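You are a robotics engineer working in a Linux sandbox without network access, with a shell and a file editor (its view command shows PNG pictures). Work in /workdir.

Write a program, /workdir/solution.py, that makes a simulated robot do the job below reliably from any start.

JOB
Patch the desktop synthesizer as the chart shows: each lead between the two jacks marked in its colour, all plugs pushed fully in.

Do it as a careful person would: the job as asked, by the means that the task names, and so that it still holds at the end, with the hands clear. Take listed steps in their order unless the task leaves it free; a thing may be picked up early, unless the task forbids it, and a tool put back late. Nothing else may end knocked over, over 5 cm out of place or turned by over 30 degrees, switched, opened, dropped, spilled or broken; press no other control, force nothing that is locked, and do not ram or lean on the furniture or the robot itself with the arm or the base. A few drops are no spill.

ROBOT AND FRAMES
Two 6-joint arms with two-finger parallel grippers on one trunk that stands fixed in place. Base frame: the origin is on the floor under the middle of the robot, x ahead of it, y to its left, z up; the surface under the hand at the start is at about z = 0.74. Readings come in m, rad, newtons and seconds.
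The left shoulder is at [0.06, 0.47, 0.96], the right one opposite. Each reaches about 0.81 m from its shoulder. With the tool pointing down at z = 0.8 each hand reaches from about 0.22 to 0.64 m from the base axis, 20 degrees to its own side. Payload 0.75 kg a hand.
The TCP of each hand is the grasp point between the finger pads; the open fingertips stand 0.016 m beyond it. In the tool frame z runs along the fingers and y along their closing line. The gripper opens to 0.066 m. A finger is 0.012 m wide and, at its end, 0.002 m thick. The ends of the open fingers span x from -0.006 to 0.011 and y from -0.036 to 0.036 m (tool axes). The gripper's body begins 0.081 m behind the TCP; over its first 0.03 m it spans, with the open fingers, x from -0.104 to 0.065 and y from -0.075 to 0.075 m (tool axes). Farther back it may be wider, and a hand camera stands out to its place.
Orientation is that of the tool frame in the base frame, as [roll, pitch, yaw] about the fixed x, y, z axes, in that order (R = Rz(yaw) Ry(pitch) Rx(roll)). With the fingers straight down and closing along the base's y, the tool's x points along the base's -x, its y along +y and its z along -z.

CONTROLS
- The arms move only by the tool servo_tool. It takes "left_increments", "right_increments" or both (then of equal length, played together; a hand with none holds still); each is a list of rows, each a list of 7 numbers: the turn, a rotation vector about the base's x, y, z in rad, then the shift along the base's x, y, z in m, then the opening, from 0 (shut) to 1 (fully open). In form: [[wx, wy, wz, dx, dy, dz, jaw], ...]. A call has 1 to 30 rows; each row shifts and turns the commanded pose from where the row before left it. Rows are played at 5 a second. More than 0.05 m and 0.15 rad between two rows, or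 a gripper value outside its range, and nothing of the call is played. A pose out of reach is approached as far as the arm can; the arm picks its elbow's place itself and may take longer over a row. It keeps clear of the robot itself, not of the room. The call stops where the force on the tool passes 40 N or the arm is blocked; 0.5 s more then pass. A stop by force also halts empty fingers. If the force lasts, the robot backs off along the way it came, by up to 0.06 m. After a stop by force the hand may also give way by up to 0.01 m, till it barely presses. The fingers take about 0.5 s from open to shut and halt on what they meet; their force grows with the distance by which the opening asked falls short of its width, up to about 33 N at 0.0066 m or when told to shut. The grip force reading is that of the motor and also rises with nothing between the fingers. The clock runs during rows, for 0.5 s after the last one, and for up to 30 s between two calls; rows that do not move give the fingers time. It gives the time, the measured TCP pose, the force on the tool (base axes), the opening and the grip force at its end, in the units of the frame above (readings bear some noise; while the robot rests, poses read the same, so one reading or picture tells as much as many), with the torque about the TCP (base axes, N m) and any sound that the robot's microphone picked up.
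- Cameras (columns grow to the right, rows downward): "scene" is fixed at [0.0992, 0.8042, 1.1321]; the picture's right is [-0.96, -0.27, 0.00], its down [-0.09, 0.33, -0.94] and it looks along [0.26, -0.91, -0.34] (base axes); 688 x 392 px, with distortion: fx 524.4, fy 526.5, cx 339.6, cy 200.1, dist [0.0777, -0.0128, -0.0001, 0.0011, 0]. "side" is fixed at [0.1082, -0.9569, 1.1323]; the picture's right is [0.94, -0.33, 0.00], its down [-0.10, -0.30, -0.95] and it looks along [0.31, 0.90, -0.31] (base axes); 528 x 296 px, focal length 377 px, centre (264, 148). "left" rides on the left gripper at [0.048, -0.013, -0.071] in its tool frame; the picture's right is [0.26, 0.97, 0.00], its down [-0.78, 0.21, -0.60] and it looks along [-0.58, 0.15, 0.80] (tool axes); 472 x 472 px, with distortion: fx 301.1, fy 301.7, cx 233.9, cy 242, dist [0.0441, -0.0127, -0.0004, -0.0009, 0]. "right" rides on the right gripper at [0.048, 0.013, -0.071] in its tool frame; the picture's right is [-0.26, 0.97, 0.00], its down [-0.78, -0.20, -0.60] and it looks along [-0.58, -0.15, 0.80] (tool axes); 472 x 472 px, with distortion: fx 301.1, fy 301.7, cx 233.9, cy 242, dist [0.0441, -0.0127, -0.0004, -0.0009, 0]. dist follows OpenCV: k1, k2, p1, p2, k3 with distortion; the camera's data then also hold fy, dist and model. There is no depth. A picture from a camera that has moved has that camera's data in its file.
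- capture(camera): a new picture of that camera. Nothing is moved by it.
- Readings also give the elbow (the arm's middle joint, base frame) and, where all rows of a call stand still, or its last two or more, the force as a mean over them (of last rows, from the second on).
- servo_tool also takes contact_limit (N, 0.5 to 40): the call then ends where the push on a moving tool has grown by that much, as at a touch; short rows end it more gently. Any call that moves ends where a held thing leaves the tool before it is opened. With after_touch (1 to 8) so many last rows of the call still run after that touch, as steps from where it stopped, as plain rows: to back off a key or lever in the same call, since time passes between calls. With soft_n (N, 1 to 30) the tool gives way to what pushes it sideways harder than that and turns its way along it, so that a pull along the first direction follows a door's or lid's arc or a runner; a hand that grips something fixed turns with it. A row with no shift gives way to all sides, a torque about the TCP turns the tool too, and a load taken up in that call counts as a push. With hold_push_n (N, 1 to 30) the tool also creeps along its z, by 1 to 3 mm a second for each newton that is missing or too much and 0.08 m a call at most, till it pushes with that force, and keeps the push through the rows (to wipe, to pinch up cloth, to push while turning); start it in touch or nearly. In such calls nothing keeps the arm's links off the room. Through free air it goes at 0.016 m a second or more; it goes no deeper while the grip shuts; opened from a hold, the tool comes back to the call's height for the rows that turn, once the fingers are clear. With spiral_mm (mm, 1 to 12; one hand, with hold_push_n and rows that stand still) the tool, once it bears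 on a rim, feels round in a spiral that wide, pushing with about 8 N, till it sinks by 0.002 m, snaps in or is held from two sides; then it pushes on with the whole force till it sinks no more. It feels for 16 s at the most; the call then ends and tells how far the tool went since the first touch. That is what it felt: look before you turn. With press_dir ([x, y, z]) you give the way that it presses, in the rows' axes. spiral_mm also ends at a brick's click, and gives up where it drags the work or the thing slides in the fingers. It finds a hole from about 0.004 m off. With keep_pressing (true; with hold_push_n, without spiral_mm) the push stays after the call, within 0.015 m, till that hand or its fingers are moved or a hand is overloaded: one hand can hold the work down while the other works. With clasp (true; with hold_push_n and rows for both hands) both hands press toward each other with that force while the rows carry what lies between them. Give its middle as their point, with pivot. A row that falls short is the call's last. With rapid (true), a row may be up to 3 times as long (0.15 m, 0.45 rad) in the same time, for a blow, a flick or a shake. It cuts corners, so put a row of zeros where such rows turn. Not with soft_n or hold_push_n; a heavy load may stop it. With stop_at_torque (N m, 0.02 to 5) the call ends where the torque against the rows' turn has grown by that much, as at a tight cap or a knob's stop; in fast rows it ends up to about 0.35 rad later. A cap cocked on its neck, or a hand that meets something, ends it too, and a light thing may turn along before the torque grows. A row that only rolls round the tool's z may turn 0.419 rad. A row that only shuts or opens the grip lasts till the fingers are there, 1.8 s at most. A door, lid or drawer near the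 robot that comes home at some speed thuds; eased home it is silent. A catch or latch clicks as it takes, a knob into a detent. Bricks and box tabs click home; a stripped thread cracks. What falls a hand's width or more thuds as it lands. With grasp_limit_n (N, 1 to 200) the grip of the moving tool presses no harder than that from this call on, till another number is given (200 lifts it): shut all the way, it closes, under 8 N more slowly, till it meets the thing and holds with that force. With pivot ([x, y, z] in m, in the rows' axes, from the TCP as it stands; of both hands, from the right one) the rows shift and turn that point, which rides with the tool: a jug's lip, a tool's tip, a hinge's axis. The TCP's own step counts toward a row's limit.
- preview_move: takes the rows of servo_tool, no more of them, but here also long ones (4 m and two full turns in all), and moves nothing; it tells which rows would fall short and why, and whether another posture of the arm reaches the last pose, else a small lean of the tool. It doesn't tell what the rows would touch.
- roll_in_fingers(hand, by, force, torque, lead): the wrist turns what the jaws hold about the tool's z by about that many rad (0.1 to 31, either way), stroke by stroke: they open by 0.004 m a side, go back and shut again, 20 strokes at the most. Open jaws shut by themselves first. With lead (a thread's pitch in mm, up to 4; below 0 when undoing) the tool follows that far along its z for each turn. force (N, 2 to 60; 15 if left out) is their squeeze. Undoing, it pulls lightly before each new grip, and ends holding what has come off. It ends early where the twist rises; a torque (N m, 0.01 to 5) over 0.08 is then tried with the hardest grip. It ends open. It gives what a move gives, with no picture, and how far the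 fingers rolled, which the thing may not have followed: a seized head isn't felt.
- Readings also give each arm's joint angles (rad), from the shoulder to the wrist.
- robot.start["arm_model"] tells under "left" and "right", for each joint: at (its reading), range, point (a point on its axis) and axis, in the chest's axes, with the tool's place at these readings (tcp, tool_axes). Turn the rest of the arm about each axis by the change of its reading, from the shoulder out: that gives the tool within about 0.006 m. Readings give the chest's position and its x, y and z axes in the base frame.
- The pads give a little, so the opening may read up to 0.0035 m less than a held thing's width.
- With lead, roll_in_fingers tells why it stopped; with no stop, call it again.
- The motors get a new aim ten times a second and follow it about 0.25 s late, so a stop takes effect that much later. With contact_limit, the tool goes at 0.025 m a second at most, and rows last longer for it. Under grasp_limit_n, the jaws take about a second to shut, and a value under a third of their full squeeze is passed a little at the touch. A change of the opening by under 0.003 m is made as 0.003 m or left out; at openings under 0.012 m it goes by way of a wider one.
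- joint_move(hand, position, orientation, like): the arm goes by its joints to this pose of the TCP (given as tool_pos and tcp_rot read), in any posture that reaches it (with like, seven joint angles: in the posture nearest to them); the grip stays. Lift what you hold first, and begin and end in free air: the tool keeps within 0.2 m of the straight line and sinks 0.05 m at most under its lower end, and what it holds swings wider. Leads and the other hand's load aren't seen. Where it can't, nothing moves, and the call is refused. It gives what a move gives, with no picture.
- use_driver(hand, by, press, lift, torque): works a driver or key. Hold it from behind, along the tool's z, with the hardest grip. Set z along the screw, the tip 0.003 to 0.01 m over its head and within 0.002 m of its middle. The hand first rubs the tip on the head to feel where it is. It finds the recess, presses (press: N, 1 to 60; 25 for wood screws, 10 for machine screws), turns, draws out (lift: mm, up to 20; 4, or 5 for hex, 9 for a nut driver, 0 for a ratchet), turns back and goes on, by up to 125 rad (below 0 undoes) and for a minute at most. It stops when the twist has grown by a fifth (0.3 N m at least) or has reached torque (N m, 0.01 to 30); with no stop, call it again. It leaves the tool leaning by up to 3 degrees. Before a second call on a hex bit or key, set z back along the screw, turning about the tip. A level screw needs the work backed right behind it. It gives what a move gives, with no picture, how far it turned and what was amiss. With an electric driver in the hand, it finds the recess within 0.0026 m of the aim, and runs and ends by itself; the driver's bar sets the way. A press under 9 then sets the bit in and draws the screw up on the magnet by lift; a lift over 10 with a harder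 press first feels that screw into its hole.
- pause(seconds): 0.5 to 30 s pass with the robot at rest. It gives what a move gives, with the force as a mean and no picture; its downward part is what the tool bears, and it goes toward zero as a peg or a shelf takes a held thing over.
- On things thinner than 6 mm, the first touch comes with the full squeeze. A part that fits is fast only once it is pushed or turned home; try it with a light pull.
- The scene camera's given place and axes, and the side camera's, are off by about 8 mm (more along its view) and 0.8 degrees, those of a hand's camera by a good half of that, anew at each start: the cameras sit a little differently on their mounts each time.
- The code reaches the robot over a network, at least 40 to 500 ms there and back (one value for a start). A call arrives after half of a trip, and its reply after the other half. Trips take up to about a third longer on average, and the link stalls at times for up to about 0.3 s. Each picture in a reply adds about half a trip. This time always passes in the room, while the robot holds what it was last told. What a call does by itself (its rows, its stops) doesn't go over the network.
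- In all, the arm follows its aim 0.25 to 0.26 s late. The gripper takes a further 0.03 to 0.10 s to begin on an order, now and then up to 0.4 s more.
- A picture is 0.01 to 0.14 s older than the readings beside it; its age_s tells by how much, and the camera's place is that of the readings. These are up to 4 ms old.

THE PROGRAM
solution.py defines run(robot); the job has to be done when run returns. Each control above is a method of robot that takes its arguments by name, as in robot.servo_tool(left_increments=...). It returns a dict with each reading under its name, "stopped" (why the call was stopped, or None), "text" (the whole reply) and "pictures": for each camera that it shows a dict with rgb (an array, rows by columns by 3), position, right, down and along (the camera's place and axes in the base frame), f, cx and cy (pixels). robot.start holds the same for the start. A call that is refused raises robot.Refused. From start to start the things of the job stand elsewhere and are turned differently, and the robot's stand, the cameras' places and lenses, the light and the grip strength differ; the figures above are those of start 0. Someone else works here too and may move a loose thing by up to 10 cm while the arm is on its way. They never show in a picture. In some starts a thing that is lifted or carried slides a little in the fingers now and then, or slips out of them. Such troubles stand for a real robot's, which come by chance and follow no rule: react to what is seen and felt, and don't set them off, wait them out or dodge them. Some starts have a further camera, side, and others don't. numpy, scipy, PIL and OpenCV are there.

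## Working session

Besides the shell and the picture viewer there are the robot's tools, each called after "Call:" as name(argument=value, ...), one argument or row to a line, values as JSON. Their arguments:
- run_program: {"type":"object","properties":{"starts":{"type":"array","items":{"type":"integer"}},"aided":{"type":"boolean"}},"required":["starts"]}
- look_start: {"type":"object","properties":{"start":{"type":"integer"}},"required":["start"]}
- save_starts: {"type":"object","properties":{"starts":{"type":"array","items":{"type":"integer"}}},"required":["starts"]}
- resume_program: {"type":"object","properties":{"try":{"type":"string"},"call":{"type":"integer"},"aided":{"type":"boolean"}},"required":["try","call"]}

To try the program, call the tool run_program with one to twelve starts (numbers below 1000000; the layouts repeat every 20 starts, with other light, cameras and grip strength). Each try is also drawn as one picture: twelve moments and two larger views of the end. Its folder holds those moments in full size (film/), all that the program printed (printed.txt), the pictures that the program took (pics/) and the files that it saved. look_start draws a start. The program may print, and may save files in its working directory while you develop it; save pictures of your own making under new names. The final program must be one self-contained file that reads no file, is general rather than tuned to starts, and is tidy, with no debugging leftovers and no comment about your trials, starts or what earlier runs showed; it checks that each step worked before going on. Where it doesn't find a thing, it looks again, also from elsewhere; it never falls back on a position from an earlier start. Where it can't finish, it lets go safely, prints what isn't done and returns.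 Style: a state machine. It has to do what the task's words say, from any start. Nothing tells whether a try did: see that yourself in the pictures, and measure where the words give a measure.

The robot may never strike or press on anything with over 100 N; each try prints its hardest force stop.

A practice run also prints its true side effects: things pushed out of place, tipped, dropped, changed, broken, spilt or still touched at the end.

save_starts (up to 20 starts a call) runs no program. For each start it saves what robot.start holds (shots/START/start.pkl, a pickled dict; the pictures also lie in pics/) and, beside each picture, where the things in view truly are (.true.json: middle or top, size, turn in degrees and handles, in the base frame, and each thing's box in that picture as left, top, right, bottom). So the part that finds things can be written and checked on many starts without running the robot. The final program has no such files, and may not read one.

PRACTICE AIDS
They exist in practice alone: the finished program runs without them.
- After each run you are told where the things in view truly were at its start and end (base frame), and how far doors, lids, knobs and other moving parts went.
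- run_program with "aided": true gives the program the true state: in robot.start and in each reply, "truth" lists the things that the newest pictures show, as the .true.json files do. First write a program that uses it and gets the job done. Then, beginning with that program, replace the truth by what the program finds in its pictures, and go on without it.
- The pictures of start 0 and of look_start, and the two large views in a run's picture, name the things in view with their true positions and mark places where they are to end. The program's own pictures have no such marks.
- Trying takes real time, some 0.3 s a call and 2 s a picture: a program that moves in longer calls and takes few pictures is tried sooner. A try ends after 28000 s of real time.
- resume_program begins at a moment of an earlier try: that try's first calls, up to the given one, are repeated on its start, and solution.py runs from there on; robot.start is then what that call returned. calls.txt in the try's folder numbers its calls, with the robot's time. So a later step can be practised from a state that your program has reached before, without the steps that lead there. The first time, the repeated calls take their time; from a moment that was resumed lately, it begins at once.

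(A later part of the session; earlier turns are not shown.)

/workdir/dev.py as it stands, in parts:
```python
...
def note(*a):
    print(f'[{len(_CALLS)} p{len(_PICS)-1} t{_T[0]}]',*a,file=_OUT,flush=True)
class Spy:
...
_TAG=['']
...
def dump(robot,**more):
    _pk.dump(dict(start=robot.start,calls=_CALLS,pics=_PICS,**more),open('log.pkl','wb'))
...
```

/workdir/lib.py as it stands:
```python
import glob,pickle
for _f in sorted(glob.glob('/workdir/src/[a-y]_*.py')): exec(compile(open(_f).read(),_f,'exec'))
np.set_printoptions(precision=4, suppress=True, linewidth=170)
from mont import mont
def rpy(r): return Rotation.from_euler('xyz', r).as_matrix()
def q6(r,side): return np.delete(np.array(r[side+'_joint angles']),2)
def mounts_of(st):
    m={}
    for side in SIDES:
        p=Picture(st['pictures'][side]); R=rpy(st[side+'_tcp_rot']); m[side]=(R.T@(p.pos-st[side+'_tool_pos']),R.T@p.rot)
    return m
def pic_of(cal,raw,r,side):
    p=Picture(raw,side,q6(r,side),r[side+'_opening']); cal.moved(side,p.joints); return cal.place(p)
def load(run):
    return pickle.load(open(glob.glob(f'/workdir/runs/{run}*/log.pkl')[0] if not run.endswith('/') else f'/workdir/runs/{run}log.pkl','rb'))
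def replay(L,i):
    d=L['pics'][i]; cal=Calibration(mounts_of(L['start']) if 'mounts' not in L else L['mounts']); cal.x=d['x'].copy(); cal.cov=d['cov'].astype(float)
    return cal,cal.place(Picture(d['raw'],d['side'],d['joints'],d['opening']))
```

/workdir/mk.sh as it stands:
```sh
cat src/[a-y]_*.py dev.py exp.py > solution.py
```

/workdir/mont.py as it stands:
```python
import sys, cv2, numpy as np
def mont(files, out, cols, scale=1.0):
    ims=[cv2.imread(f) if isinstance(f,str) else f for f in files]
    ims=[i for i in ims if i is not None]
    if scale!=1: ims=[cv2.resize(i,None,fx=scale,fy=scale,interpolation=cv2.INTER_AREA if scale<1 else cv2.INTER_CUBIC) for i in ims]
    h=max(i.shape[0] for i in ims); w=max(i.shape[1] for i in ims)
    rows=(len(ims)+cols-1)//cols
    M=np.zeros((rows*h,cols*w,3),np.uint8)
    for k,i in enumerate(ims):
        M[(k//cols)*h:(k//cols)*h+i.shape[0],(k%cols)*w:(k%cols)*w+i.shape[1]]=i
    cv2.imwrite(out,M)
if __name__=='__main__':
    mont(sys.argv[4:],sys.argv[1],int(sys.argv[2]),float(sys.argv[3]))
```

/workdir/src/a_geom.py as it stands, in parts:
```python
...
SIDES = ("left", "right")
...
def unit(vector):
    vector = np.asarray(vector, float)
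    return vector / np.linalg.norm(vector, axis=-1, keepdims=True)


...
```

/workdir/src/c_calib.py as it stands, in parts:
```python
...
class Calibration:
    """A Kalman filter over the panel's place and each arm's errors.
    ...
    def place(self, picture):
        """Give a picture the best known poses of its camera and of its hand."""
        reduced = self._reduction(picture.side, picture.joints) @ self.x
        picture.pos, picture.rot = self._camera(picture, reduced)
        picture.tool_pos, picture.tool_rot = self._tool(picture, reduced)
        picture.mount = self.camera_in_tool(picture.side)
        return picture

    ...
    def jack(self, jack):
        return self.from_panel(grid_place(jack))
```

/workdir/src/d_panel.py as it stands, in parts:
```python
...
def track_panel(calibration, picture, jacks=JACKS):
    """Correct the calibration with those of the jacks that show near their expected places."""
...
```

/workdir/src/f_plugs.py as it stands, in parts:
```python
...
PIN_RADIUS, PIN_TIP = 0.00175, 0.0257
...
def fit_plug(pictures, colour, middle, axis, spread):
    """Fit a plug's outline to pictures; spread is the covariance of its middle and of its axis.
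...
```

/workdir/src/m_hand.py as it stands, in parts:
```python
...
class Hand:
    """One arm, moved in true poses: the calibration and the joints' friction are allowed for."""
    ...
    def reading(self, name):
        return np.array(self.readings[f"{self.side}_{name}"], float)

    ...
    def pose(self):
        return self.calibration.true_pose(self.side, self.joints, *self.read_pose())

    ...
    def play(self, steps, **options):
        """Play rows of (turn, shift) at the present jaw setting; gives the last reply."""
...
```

```bash
cd /workdir && cut -d']' -f2- runs/013_start2/out.txt
```

```text
 [(1, 2), (2, 2), (3, 1), (3, 2), (4, 1), (4, 2), (5, 1), (5, 2), (3, 0)]
 True
 [(1, 1), (1, 2), (2, 1), (2, 2), (3, 0)] [ 0.6539  0.2465  1.8656  0.8888  0.569  -1.3434]
 every row is in reach
 every row is in reach
 every row is in reach
 every row is in reach
 every row is in reach
 hover [2, 7] 42 ml [ 5.7 -0.4 11.3] [ 0.793 -0.006  0.609] a [-0.032  0.004 -0.999] tip [6.1 4.9 6.2] F [-4.8  7.1  3.7]
 hover [3, 6] 45 ml [ 5.7 -0.5 11.6] [ 0.796 -0.012  0.605] a [-0.046 -0.011 -0.999] tip [ 1.4 -1.   3.5] F [-4.3  5.8  2.2]
 hover [3, 6] 45 ml [ 5.6 -0.4 11.6] [ 0.796 -0.011  0.606] a [-0.053 -0.005 -0.999] tip [1.9 0.  2.7] F [-4.4  7.8  2.8]
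     [ 2.7  0.5 -0.2] [-3.3  5.2  2.3] []
     [ 3.1  0.  -0.6] [-5.6  6.9  5.9] []
     [ 4.3 -0.8 -0.6] [-4.3  5.6  7.1] []
     [ 4.8 -1.5 -0.9] [-2.2  1.4  7.1] []
 down [3, 6] 43 ml [ 5.7 -0.5 11.2] [ 0.793 -0.007  0.609] a [-0.034 -0.011 -0.999] tip [ 3.7 -1.5 -0.1] F [-2.2  1.4  7.1]
 hover [3, 7] 45 ml [ 5.6 -0.4 12.1] [ 0.789 -0.01   0.615] a [-0.031 -0.009 -0.999] tip [-1.8 -0.6 13.4] F [-4.3  6.9  2.8]
 hover [3, 6] 44 ml [ 5.6 -0.4 11.4] [ 0.803 -0.012  0.596] a [-0.058 -0.004 -0.998] tip [-3.6  0.8  3.1] F [-4.1  7.1  2.2]
 hover [3, 6] 45 ml [ 5.7 -0.5 11.5] [ 0.794 -0.009  0.608] a [-0.041 -0.006 -0.999] tip [-1.1 -0.4  2.4] F [-4.2  5.1  2.4]
     [ 0.2 -0.5  0.5] [-0.9  3.5  2.2] []
     [ 0.6 -0.9 -1.4] [-2.2  2.   3.2] []
     [ 1.3 -1.2 -1.6] [-1.1  2.   6.7] []
     [ 1.5 -1.2 -1.8] [-0.9 -1.6  6.6] []
 down [3, 5] 44 ml [ 5.8 -0.4 11.4] [ 0.8   -0.005  0.601] a [-0.034 -0.01  -0.999] tip [ 0.1 -1.1 -1.1] F [-0.9 -1.6  6.6]
 hover [3, 7] 48 ml [ 5.6 -0.4 11.8] [ 0.785 -0.012  0.619] a [-0.025 -0.018 -1.   ] tip [-2.  -0.9 14.1] F [-2.2  2.3  2.8]
 hover [3, 6] 43 ml [ 5.5 -0.5 11.6] [ 0.792 -0.006  0.611] a [-0.047  0.003 -0.999] tip [-2.3  2.8  1. ] F [-4.3  6.3  2.7]
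 hover [3, 6] 44 ml [ 5.5 -0.4 11.5] [ 0.795 -0.015  0.607] a [-0.044 -0.013 -0.999] tip [-1.3  0.9  2.4] F [-5.2  7.1  2.8]
 hover [3, 6] 44 ml [ 5.6 -0.4 11.4] [ 0.791 -0.013  0.611] a [-0.046 -0.004 -0.999] tip [-0.8  1.   2.5] F [-4.2  5.4  2.7]
     [-0.1  1.2 -0.4] [-4.4  5.5  1.8] []
     [ 0.5  0.1 -2.1] [-3.9  6.1  4.4] []
     [ 0.9 -0.3 -2.5] [-5.4  6.   6. ] []
     [ 1.7 -0.3 -2.7] [-3.3  2.   7.4] []
 down [3, 5] 44 ml [ 5.7 -0.4 11.1] [ 0.812 -0.001  0.584] a [-0.069  0.007 -0.998] tip [-0.4 -0.1 -2.1] F [-3.3  2.   7.4]
 hover [2, 7] 43 ml [ 5.6 -0.4 11.8] [ 0.802 -0.007  0.597] a [-0.05  -0.002 -0.999] tip [ 0.2  2.4 11.8] F [-4.   7.1  1.5]
 hover [3, 6] 45 ml [ 5.6 -0.4 11.4] [ 0.804 -0.009  0.595] a [-0.061 -0.003 -0.998] tip [-1.6 -0.9  3. ] F [-3.9  7.8  2.7]
 hover [3, 6] 45 ml [ 5.7 -0.4 11.5] [ 0.802 -0.009  0.597] a [-0.055 -0.006 -0.998] tip [ 0.6 -0.4  3.2] F [-2.8  5.4  2.1]
 hover [3, 6] 47 ml [ 5.6 -0.4 11.4] [ 0.81  -0.011  0.586] a [-0.077  0.002 -0.997] tip [-1.9  0.3  2.3] F [-3.9  5.4  2.4]
     [-0.9  0.3 -0.3] [-4.3  5.   2.2] []
     [ 0.6  0.2 -2.8] [-5.2  6.1  3.6] []
     [ 0.6 -0.1 -4.2] [-8.6 11.1  6.8] []
     [ 1.  -0.5 -5.2] [-8.3  9.7  9.1] []
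     [ 1.5 -0.7 -5.6] [-8.7 11.4 11.3] []
     [ 1.8 -0.6 -8.2] [-6.4  6.8  9. ] []
     [ 2.1 -0.6 -8.4] [-5.2  5.1 11.6] []
     [ 2.2 -0.7 -8.5] [-7.3  5.9 14. ] []
     [ 2.5 -0.8 -8.5] [-6.2  5.6 15.1] []
     [ 2.7 -0.9 -8.6] [-4.5  4.7 17.2] []
     [ 2.8 -0.9 -8.7] [-4.9  5.6 19.4] []
     [ 3.2 -1.  -8.8] [-6.6  5.3 20.7] []
     [ 3.3 -1.  -9. ] [-4.7  5.6 20.9] []
     [ 3.4 -1.1 -9.2] [-3.2  4.6 21.8] []
 down [3, 5] 47 ml [ 6.1 -0.4 11.1] [0.845 0.004 0.535] a [-0.083 -0.005 -0.997] tip [-0.2 -0.2 -7.7] F [-3.2  4.6 21.8]
```

```bash
cd /workdir && python3 - <<'E'
from lib import *
L=load('013'); n=len(L['pics']); ims=[]
for i in (n-4,n-2):
    ims.append(cv2.resize(L['pics'][i]['raw']['rgb'][60:230,170:330,::-1],None,fx=2.2,fy=2.2,interpolation=cv2.INTER_CUBIC))
for i in (n-3,n-1):
    ims.append(cv2.resize(L['pics'][i]['raw']['rgb'][90:175,200:280,::-1],None,fx=4.4,fy=4.4,interpolation=cv2.INTER_CUBIC))
mont(ims,'v/a.png',4)
a=cv2.imread('v/a.png'); b=cv2.imread('runs/013_start2/film.png'); print(b.shape); b=b[-int(b.shape[0]*.42):]; b=cv2.resize(b,(a.shape[1],int(b.shape[0]*a.shape[1]/b.shape[1])))
cv2.imwrite('v/a.png',np.vstack([a,b]))
print([(t['centre'],t['tilt']) for t in L['pics'][-1]['truth'] if t['name']=='red patch plug'])
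E
```

```text
(1000, 1280, 3)
[([0.341, 0.266, 0.755], 90), ([0.456, 0.04, 0.807], 4)]
```

View /workdir/v/a.png

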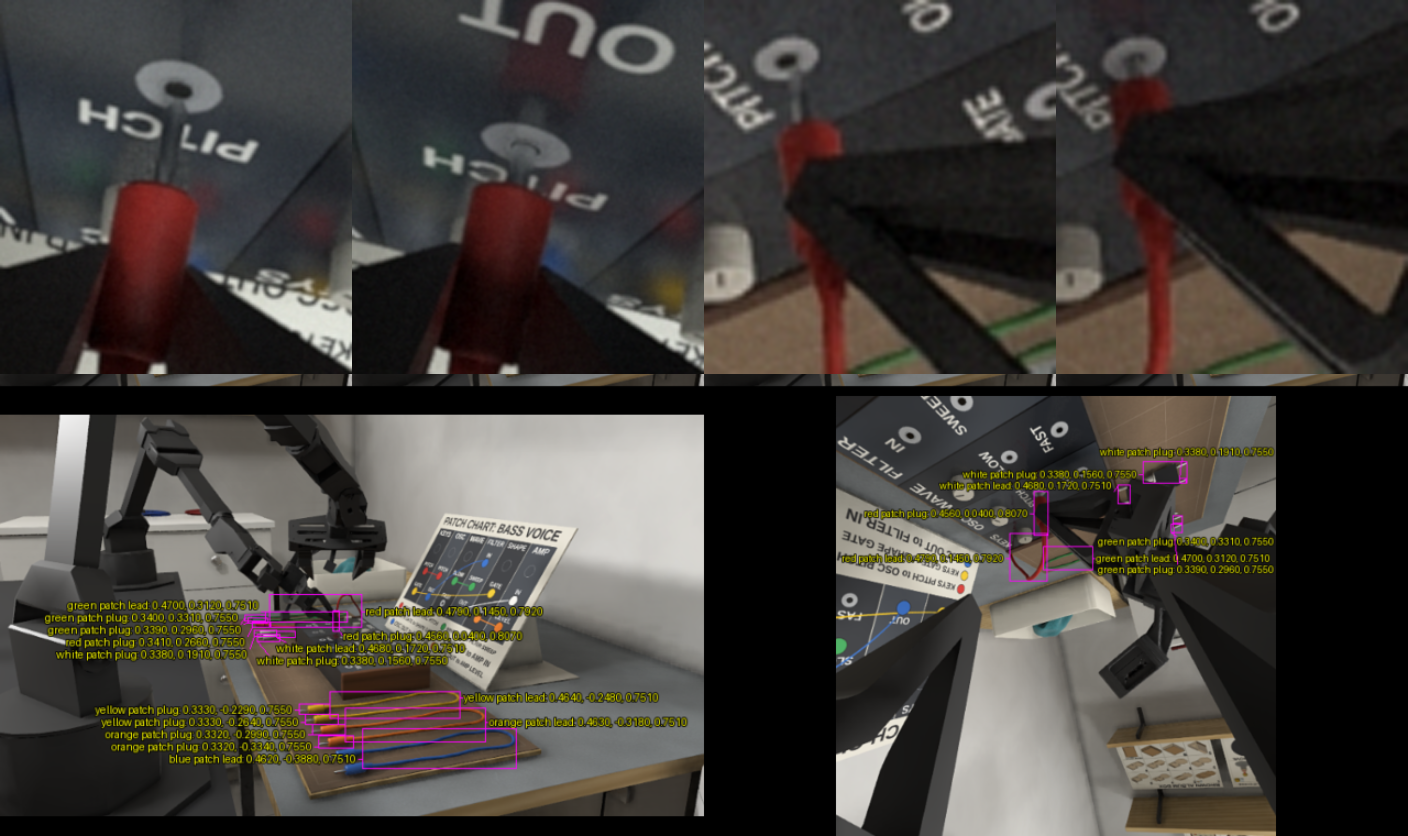

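```bash
cd /workdir && cat > exp.py <<'E'
def run(robot):
    robot=Spy(robot)
    try:
        readings={}
        L=_pk.load(open('/workdir/runs/013_start2/log.pkl','rb'))
        for n,k,r in L['calls']: 
            if n=='servo_tool': readings.update(r)
        cal=Calibration(L['mounts']); cal.x=L['pics'][-1]['x']; cal.cov=L['pics'][-1]['cov'].astype(float)
        h,o=[Hand(robot,s,cal,readings) for s in SIDES]; h.jaw=0
        ml=np.array([6.1,-.4,11.1])/1000; al=unit([.845,0,.535])
        def look(h,tag): _TAG[0]=tag; return h.look()
        J=(1,1); jack=cal.jack(J)
        def measure(tag):
            nonlocal ml,al,jack
            P=[look(h,tag),look(o,tag)]; n=[len(track_panel(cal,p)) for p in P]; P=[cal.place(p) for p in P]; jack=cal.jack(J)
            tp,tr=P[0].tool_pos,P[0].tool_rot
            m,a,q=fit_plug(P,'red',tp+tr@ml,tr@al,np.diag(np.array([.002,.002,.002,.1,.1,.1])**2))
            ml,al=tr.T@(m-tp),tr.T@a; tip=(m+PIN_TIP*a-jack)*1000
            note(tag,n,q,'ml',(ml*1000).round(1),al.round(3),'a',a.round(3),'tip',tip.round(1),[(t['centre'],t['tilt']) for t in robot.truth if t['name']=='red patch plug'][-1]); return tip
        def tipnow():
            p,Rr=h.pose(); return (p+Rr@(ml+PIN_TIP*al)-jack)*1000
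        def step(*d):
            h.play([np.r_[0,0,0,np.array(d)/1000]]+[np.zeros(6)]); note('   ',d,tipnow().round(1),h.reading('ft_force'),[l for l in robot.last['text'].split('\n') if not l.startswith(('left','right','chest','time'))])
        measure('a')
        for k in range(5): step(-2,0,0)
        measure('b')
        for k in range(6): step(-1.5,.7,-4)
        t=measure('c')
        if t[2]>-12:
            for k in range(4): step(-1.5,.7,-4)
            t=measure('d')
    except Exception: note(_tb.format_exc()); print(_tb.format_exc())
    dump(robot,mounts=cal.mounts)
E
sh mk.sh; tail -1 runs/013_start2/calls.txt
```

```text
123 142.9 s capture
```

Call:
resume_program(
  try="013_start2",
  call=123,
  aided=true,
)

```text
start 2: the program ran to its end; ended at 167 s after 23 calls; force stops 0; side effects: synth is still touched; patch red b is still touched; picture: runs/014_start2/film.png
truly, at the start (base frame, m): green patch lead middle [0.47, 0.312, 0.751]; green patch plug middle [0.34, 0.331, 0.755], turned -91.0 degrees; green patch plug middle [0.339, 0.296, 0.755], turned -91.0 degrees; red patch lead middle [0.469, 0.242, 0.751]; red patch plug middle [0.339, 0.261, 0.755], turned -91.0 degrees; red patch plug middle [0.338, 0.226, 0.755], turned -91.0 degrees; white patch lead middle [0.469, 0.172, 0.751]; white patch plug middle [0.338, 0.191, 0.755], turned -91.0 degrees; white patch plug middle [0.338, 0.156, 0.755], turned -91.0 degrees; yellow patch lead middle [0.464, -0.248, 0.751]; yellow patch plug middle [0.333, -0.229, 0.755], turned -91.0 degrees; yellow patch plug middle [0.333, -0.264, 0.755], turned -91.0 degrees; orange patch lead middle [0.463, -0.318, 0.751]; orange patch plug middle [0.332, -0.299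, 0.755], turned -91.0 degrees; orange patch plug middle [0.332, -0.334, 0.755], turned -91.0 degrees; blue patch lead middle [0.462, -0.388, 0.751]
truly, at the end (base frame, m): green patch lead middle [0.47, 0.312, 0.751]; green patch plug middle [0.34, 0.331, 0.755], turned -91.0 degrees; green patch plug middle [0.339, 0.296, 0.755], turned -91.0 degrees; red patch lead middle [0.476, 0.147, 0.791]; red patch plug middle [0.342, 0.266, 0.755], turned 51.0 degrees; red patch plug middle [0.454, 0.041, 0.801], turned -103.0 degrees; white patch lead middle [0.469, 0.172, 0.751]; white patch plug middle [0.338, 0.191, 0.755], turned -91.0 degrees; white patch plug middle [0.338, 0.156, 0.755], turned -91.0 degrees; yellow patch lead middle [0.464, -0.248, 0.751]; yellow patch plug middle [0.333, -0.229, 0.755], turned -90.0 degrees; yellow patch plug middle [0.332, -0.264, 0.755], turned -90.0 degrees; orange patch lead middle [0.463, -0.318, 0.751]; orange patch plug middle [0.332, -0.299, 0.755], turned -90.0 degrees; orange patch plug middle [0.332, -0.334, 0.755], turned -91.0 degrees; blue patch lead middle [0.462, -0.388, 0.751]
```

```bash
cd /workdir && cut -d']' -f2- runs/014_start2/out.txt
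```

```text
 a [3, 5] 46 ml [ 6.1 -0.4 11.1] [0.844 0.004 0.537] a [-0.08  -0.006 -0.997] tip [-0.1 -0.1 -7.7] ([0.456, 0.04, 0.807], 4)
     (-2, 0, 0) [ 0.9 -0.1 -7.7] [-3.5  3.  22.1] []
     (-2, 0, 0) [ 0.8  0.  -8. ] [ 0.3  0.2 22. ] []
     (-2, 0, 0) [ 0.8  0.1 -8. ] [ 4.8 -3.2 18.4] []
     (-2, 0, 0) [ 0.8 -0.  -8.1] [ 7.9 -6.5 16. ] []
     (-2, 0, 0) [ 0.5  0.2 -8.1] [ 9.3 -7.8 14.6] []
 b [4, 5] 43 ml [ 5.9 -0.5 10.9] [ 0.837 -0.009  0.547] a [-0.069 -0.044 -0.997] tip [-0.3 -0.2 -7.9] ([0.456, 0.041, 0.807], 4)
     (-1.5, 0.7, -4) [ 0.2  0.2 -7.7] [ 6.8 -4.2 18. ] []
     (-1.5, 0.7, -4) [ 0.3  0.2 -7.9] [ 6.8 -2.8 21.1] []
     (-1.5, 0.7, -4) [ 0.2 -0.2 -8.4] [ 4.9 -1.2 23.1] []
     (-1.5, 0.7, -4) [ 0.3 -0.2 -8.9] [ 7.2 -2.6 24.2] []
     (-1.5, 0.7, -4) [ 0.3 -0.5 -9.7] [ 4.4  0.  27. ] []
     (-1.5, 0.7, -4) [  0.3  -0.6 -10.1] [ 4.4 -0.6 29.4] []
 c [4, 5] 45 ml [ 5.6 -0.4 11.4] [0.816 0.002 0.578] a [-0.002 -0.056 -0.998] tip [  1.1  -0.3 -10. ] ([0.455, 0.041, 0.805], 4)
     (-1.5, 0.7, -4) [  0.5  -0.2 -15.2] [ 6.7 -1.3 29.1] ['heard: snap']
     (-1.5, 0.7, -4) [  0.5  -0.3 -15.4] [ 4.7 -0.1 32.9] []
     (-1.5, 0.7, -4) [  0.8  -0.3 -15.5] [ 3.2  1.3 33.6] []
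     (-1.5, 0.7, -4) [  0.9  -0.6 -16.1] [ 5.7  0.3 36.3] []
 d [2, 4] 37 ml [ 3.5 -0.4  9.9] [0.808 0.012 0.589] a [ 0.03  -0.054 -0.998] tip [  0.4  -0.3 -13.2] ([0.454, 0.041, 0.801], 4)
```

```bash
cd /workdir && cat > pair.py <<'E'
from lib import *
import sys
L=load(sys.argv[1]); A=[];B=[]
for i in map(int,sys.argv[2:]):
    A.append(cv2.resize(L['pics'][i]['raw']['rgb'][90:260,160:320,::-1],None,fx=2.1,fy=2.1,interpolation=cv2.INTER_CUBIC))
    B.append(cv2.resize(L['pics'][i+1]['raw']['rgb'][90:175,200:280,::-1],None,fx=4.2,fy=4.2,interpolation=cv2.INTER_CUBIC))
mont([np.clip(i*1.5,0,255).astype(np.uint8) for i in A+B],'v/a.png',len(A))
E
python3 pair.py 014 0 2 4 6
```

```text
(no output)
```

View /workdir/v/a.png

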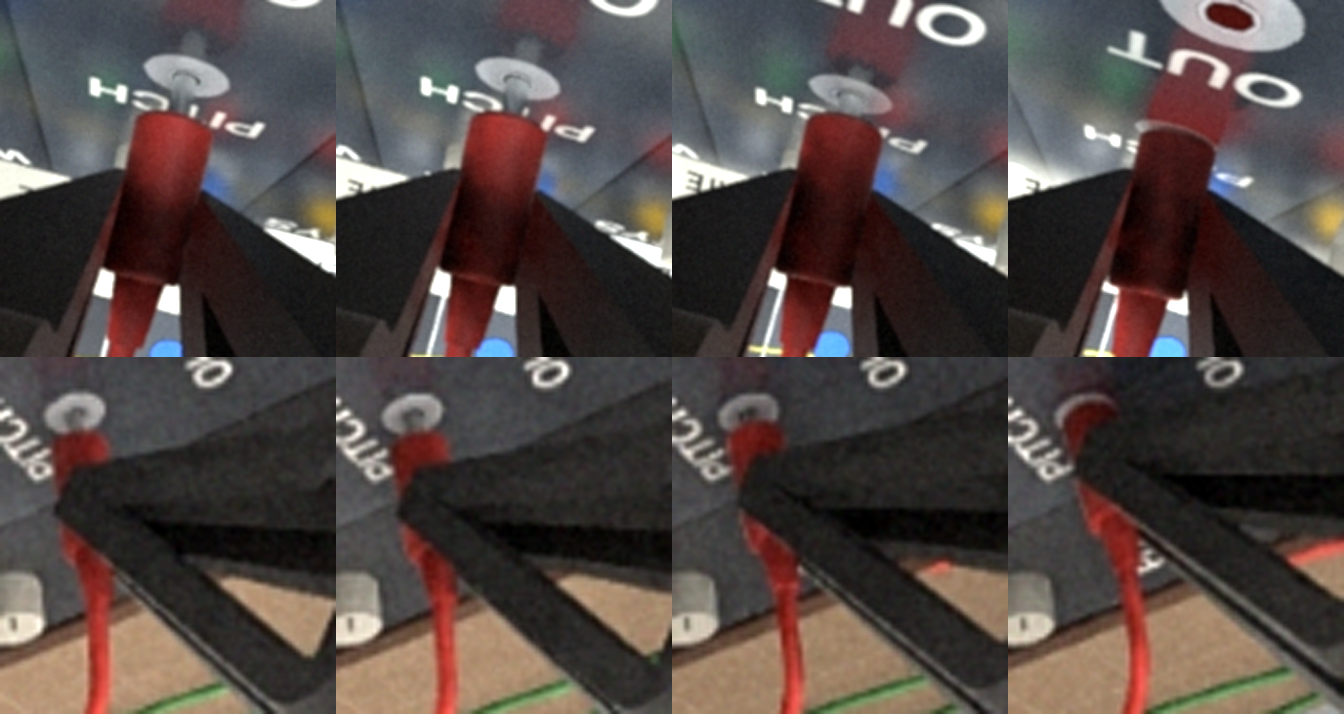

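```bash
cd /workdir && python3 - <<'E'
from lib import *
L=load('014'); a=L['pics'][-1]['raw']['rgb'][20:260,170:472,::-1]
b=cv2.imread(sorted(glob.glob('runs/014_start2/film/*'))[-1]); print(b.shape)
mont([np.clip(cv2.resize(a,None,fx=2.3,fy=2.3,interpolation=cv2.INTER_CUBIC)*1.8,0,255).astype(np.uint8),np.clip(cv2.resize(b[130:270,160:340],None,fx=3.9,fy=3.9,interpolation=cv2.INTER_CUBIC)*1.8,0,255).astype(np.uint8)],'v/a.png',2)
E
```

```text
(400, 640, 3)
```

View /workdir/v/a.png

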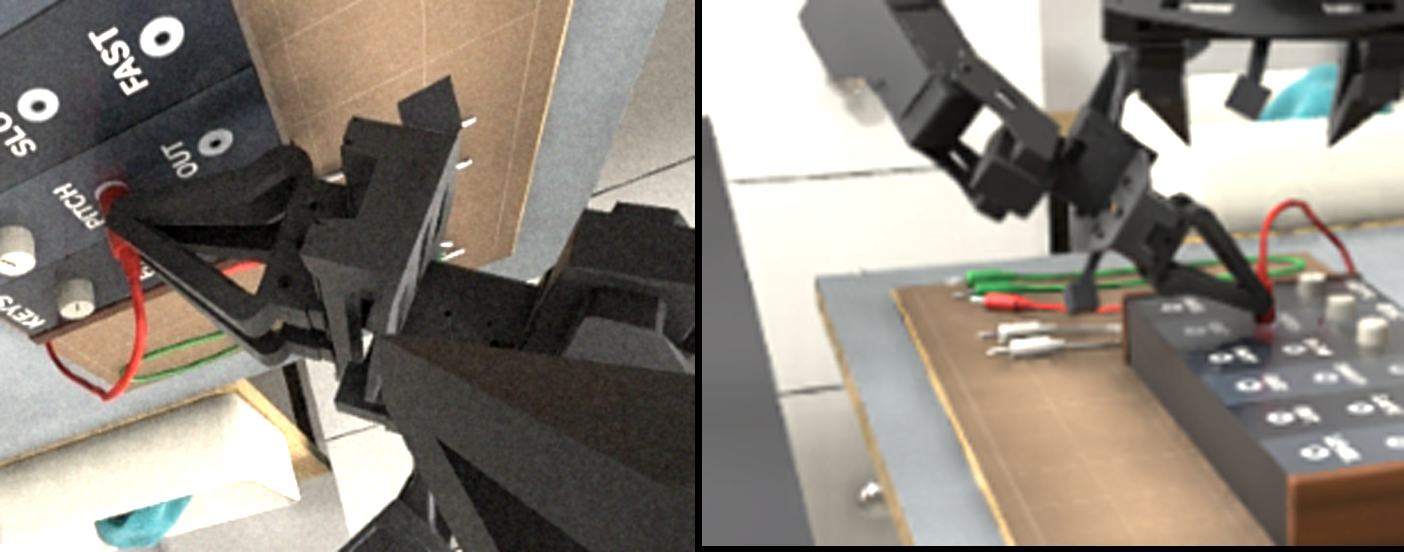

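```bash
cd /workdir && ls && wc -l src/*.py && cat src/a_geom.py src/b_cam.py
```

```text
D.npy
base.py
cal.pkl
dev.py
exp.py
exp_obs.py
g.py
kin.py
lib.py
mk.sh
mont.py
pair.py
pics
runs
shots
show.py
solution.py
src
start0
t1.py
t10.py
t11.py
t12.py
t13.py
t14.py
t15.py
t16.py
t17.py
t18.py
t19.py
t2.py
t20.py
t21.py
t22.py
t23.py
t24.py
t3.py
t4.py
t5.py
t6.py
t7.py
t8.py
t9.py
v
zoom.py
  143 src/a_geom.py
   90 src/b_cam.py
  134 src/c_calib.py
  128 src/d_panel.py
   67 src/e_fingers.py
  135 src/f_plugs.py
  139 src/m_hand.py
  836 total
"""Patch the desktop synthesizer as its chart shows."""

import itertools

import cv2
import numpy as np
from scipy.linalg import block_diag
from scipy.ndimage import map_coordinates
from scipy.spatial.transform import Rotation

# --------------------------------------------------------------------------
# Shapes of the things (metres)
# --------------------------------------------------------------------------

SIDES = ("left", "right")
INWARD = {"left": -1.0, "right": 1.0}   # the way along y from a shoulder to the middle
UP = np.array([0.0, 0.0, 1.0])

MAT_Z = 0.749
PANEL_Z = 0.791
# Jacks and knobs as (column, row): columns count from the left, rows from the back.
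JACKS = [(column, row) for column in range(6) for row in (1, 2)] + [(3, 0)]
KNOBS = [(column, 0) for column in range(6) if column != 3]
RING_RADIUS = 0.006
HOLE_RADIUS = 0.002


def grid_place(spot):
    """Place of a jack or knob in the panel's frame (x to the back, y to the left)."""
    column, row = spot
    return np.array([(1 - row) * 0.04, (2.5 - column) * 0.05, 0.0])


# --------------------------------------------------------------------------
# Geometry and kinematics
# --------------------------------------------------------------------------

def rot_x(angle):
    c, s = np.cos(angle), np.sin(angle)
    return np.array([[1, 0, 0], [0, c, -s], [0, s, c]])


def rot_y(angle):
    c, s = np.cos(angle), np.sin(angle)
    return np.array([[c, 0, s], [0, 1, 0], [-s, 0, c]])


def rot_z(angle):
    c, s = np.cos(angle), np.sin(angle)
    return np.array([[c, -s, 0], [s, c, 0], [0, 0, 1]])


def turn(vector):
    return Rotation.from_rotvec(vector).as_matrix()


def turn_between(start, end):
    """Rotation vector, in the base's axes, that takes one orientation to another."""
    return Rotation.from_matrix(end @ start.T).as_rotvec()


def unit(vector):
    vector = np.asarray(vector, float)
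    return vector / np.linalg.norm(vector, axis=-1, keepdims=True)


def wrap(angle):
    return (angle + np.pi) % (2 * np.pi) - np.pi


def heading(azimuth):
    return np.array([np.cos(azimuth), np.sin(azimuth), 0.0])


def leaning(azimuth, lean):
    """Tool axes with the fingers leaning from straight down toward an azimuth."""
    return rot_z(azimuth) @ rot_y(-lean) @ np.diag([-1.0, 1.0, -1.0])


UPPER_ARM = np.array([0.05955, 0.0, 0.3])
FOREARM = 0.3
HAND = 0.1997
WRIST_TO_TOOL = np.array([[0.0, 0.0, 1.0], [0.0, 1.0, 0.0], [-1.0, 0.0, 0.0]])


def shoulder(side):
    return np.array([0.06, -0.47 * INWARD[side], 0.96])


def links(side, q):
    """Origin and axes of each of the six links."""
    sign = INWARD[side]
    base = rot_z(sign * q[0])
    upper = base @ rot_y(q[1])
    fore = upper @ rot_y(q[2] - np.pi / 2)
    roll = fore @ rot_x(sign * q[3])
    pitch = roll @ rot_y(q[4])
    hand = pitch @ rot_x(sign * q[5])
    start = shoulder(side)
    elbow = start + upper @ UPPER_ARM
    wrist = elbow + FOREARM * fore[:, 0]
    return [start, start, elbow, wrist, wrist, wrist], [base, upper, fore, roll, pitch, hand]


def forward(side, q):
    origins, axes = links(side, q)
    return origins[5] + HAND * axes[5][:, 0], axes[5] @ WRIST_TO_TOOL


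def inverse(side, pos, rot):
    """Joint angles (elbow up, wrist bent forward) for a tool pose, or None out of reach."""
    sign = INWARD[side]
    wrist = pos - HAND * rot[:, 2] - shoulder(side)
    azimuth, out = np.arctan2(wrist[1], wrist[0]), np.hypot(wrist[0], wrist[1])
    span, upper = np.linalg.norm(wrist), np.linalg.norm(UPPER_ARM)
    cosine = (upper ** 2 + span ** 2 - FOREARM ** 2) / (2 * upper * span)
    if abs(cosine) > 1:
        return None
    rise = np.arctan2(wrist[2], out) + np.arccos(cosine)
    slope = np.arctan2(wrist[2] - upper * np.sin(rise), out - upper * np.cos(rise))
    lean = np.arctan2(UPPER_ARM[2], UPPER_ARM[0]) - rise
    m = (rot_z(azimuth) @ rot_y(-slope)).T @ rot @ WRIST_TO_TOOL.T
    return np.array([sign * azimuth, lean, np.pi / 2 - slope - lean,
                     sign * np.arctan2(m[1, 0], -m[2, 0]), np.arccos(np.clip(m[0, 0], -1, 1)),
                     sign * np.arctan2(m[0, 1], m[0, 2])])


def gravity_torques(side, q):
    """Rough load on each joint in N m; the joints flex in proportion to it."""
    origins, axes = links(side, q)
    masses = [(1, 0.80, (0.02, 0, 0.226)), (2, 1.11, (0.148, 0, 0)),
              (4, 0.41, (0.047, 0, 0.011)), (5, 0.59, (0.113, 0, 0.024))]
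    sign = INWARD[side]
    hinges = [sign * axes[0][:, 2], axes[1][:, 1], axes[2][:, 1],
              sign * axes[3][:, 0], axes[4][:, 1], sign * axes[5][:, 0]]
    torques = np.zeros(6)
    for link, mass, centre in masses:
        place = origins[link] + axes[link] @ centre
        for joint in range(link + 1):
            lever, hinge = place - origins[joint], hinges[joint]
            torques[joint] += 9.81 * mass * (lever[0] * hinge[1] - lever[1] * hinge[0])
    return torques


# --------------------------------------------------------------------------
# Pictures
# --------------------------------------------------------------------------

class Picture:
    """A picture with its camera; pos and rot hold the best known pose of the camera."""

    def __init__(self, raw, side=None, joints=None, opening=None):
        self.side, self.joints, self.opening = side, joints, opening
        self.rgb = np.asarray(raw["rgb"], np.float32)
        self.grey = self.rgb.mean(axis=2)
        self.smooth = cv2.GaussianBlur(self.rgb, (0, 0), 0.7)
        self.focal = np.array([raw["f"], raw.get("fy", raw["f"])])
        self.centre = np.array([raw["cx"], raw["cy"]])
        self.dist = np.array(raw.get("dist", np.zeros(5)), float)
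        left, _, right = np.linalg.svd(np.column_stack([raw["right"], raw["down"], raw["along"]]))
        self.read_pos, self.read_rot = np.array(raw["position"], float), left @ right
        self.pos, self.rot = self.read_pos, self.read_rot

    def pixels(self, points, pose=None):
        """Where points appear; those behind the camera land far outside the picture."""
        pos, rot = pose or (self.pos, self.rot)
        local = (np.asarray(points, float) - pos) @ rot
        depth = np.maximum(local[..., 2], 1e-4)
        x, y = local[..., 0] / depth, local[..., 1] / depth
        k1, k2, p1, p2, k3 = self.dist
        r2 = np.minimum(x * x + y * y, 2.0)
        radial = 1 + r2 * (k1 + r2 * (k2 + r2 * k3))
        bent = np.stack([x * radial + 2 * p1 * x * y + p2 * (r2 + 2 * x * x),
                         y * radial + 2 * p2 * x * y + p1 * (r2 + 2 * y * y)], axis=-1)
        return np.where(local[..., 2:] > 1e-3, bent * self.focal + self.centre, -1e4)

    def rays(self, pixels):
        matrix = np.array([[self.focal[0], 0, self.centre[0]], [0, self.focal[1], self.centre[1]], [0, 0, 1]])
        flat = cv2.undistortPoints(np.array(pixels, float).reshape(-1, 1, 2), matrix, self.dist)[:, 0]
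        return unit(np.column_stack([flat, np.ones(len(flat))])) @ self.rot.T

    def on_level(self, pixels, z):
        rays = self.rays(pixels)
        return self.pos + rays * ((z - self.pos[2]) / rays[:, 2:])

    def inside(self, pixels, margin=2):
        limit = np.array(self.grey.shape[::-1]) - 1 - margin
        return np.all((pixels >= margin) & (pixels <= limit), axis=-1)

    def sample(self, image, pixels):
        where = [pixels[..., 1], pixels[..., 0]]
        if image.ndim == 2:
            return map_coordinates(image, where, order=1, mode="nearest")
        return np.stack([map_coordinates(image[..., k], where, order=1, mode="nearest") for k in range(3)], axis=-1)

    def flattened(self, image, points):
        """The image seen at a grid of points, and which of them lie within the picture."""
        pixels = self.pixels(points).astype(np.float32)
        return cv2.remap(image, pixels, None, cv2.INTER_LINEAR, borderMode=cv2.BORDER_REPLICATE), self.inside(pixels)


def plane_grid(centre, half_x, half_y, step, axes=np.eye(3)):
    """Points of a plane; the first index runs along its x, the second along its y."""
    xs = np.arange(-round(half_x / step), round(half_x / step) + 1) * step
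    ys = np.arange(-round(half_y / step), round(half_y / step) + 1) * step
    return centre + xs[:, None, None] * axes[:, 0] + ys[None, :, None] * axes[:, 1]


def peak_offset(before, at, after):
    """Offset of a parabola's top from the middle one of three samples."""
    return np.clip(0.5 * (before - after) / np.minimum(before - 2 * at + after, -1e-9), -0.5, 0.5)


def strongest(profiles):
    """Fractional index and height of each row's largest value."""
    rows = np.arange(len(profiles))
    best = np.clip(profiles.argmax(axis=1), 1, profiles.shape[1] - 2)
    height = profiles[rows, best]
    return best + peak_offset(profiles[rows, best - 1], height, profiles[rows, best + 1]), height


def robust_fit(residuals, prior, covariance, start=None, rounds=6):
    """Most likely parameters and their covariance; residuals come in units of their noise."""
    x = np.array(prior if start is None else start, float)
    information = np.linalg.inv(covariance)
    for _ in range(rounds):
        r = residuals(x)
        slopes = np.column_stack([(residuals(x + 1e-6 * e) - r) / 1e-6 for e in np.eye(len(x))])
        weights = 1 / (1 + (r / 2.5) ** 2)
        total = information + slopes.T @ (weights[:, None] * slopes)
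        x = x - np.linalg.solve(total, slopes.T @ (weights * r) + information @ (x - prior))
    return x, np.linalg.inv(total)
```

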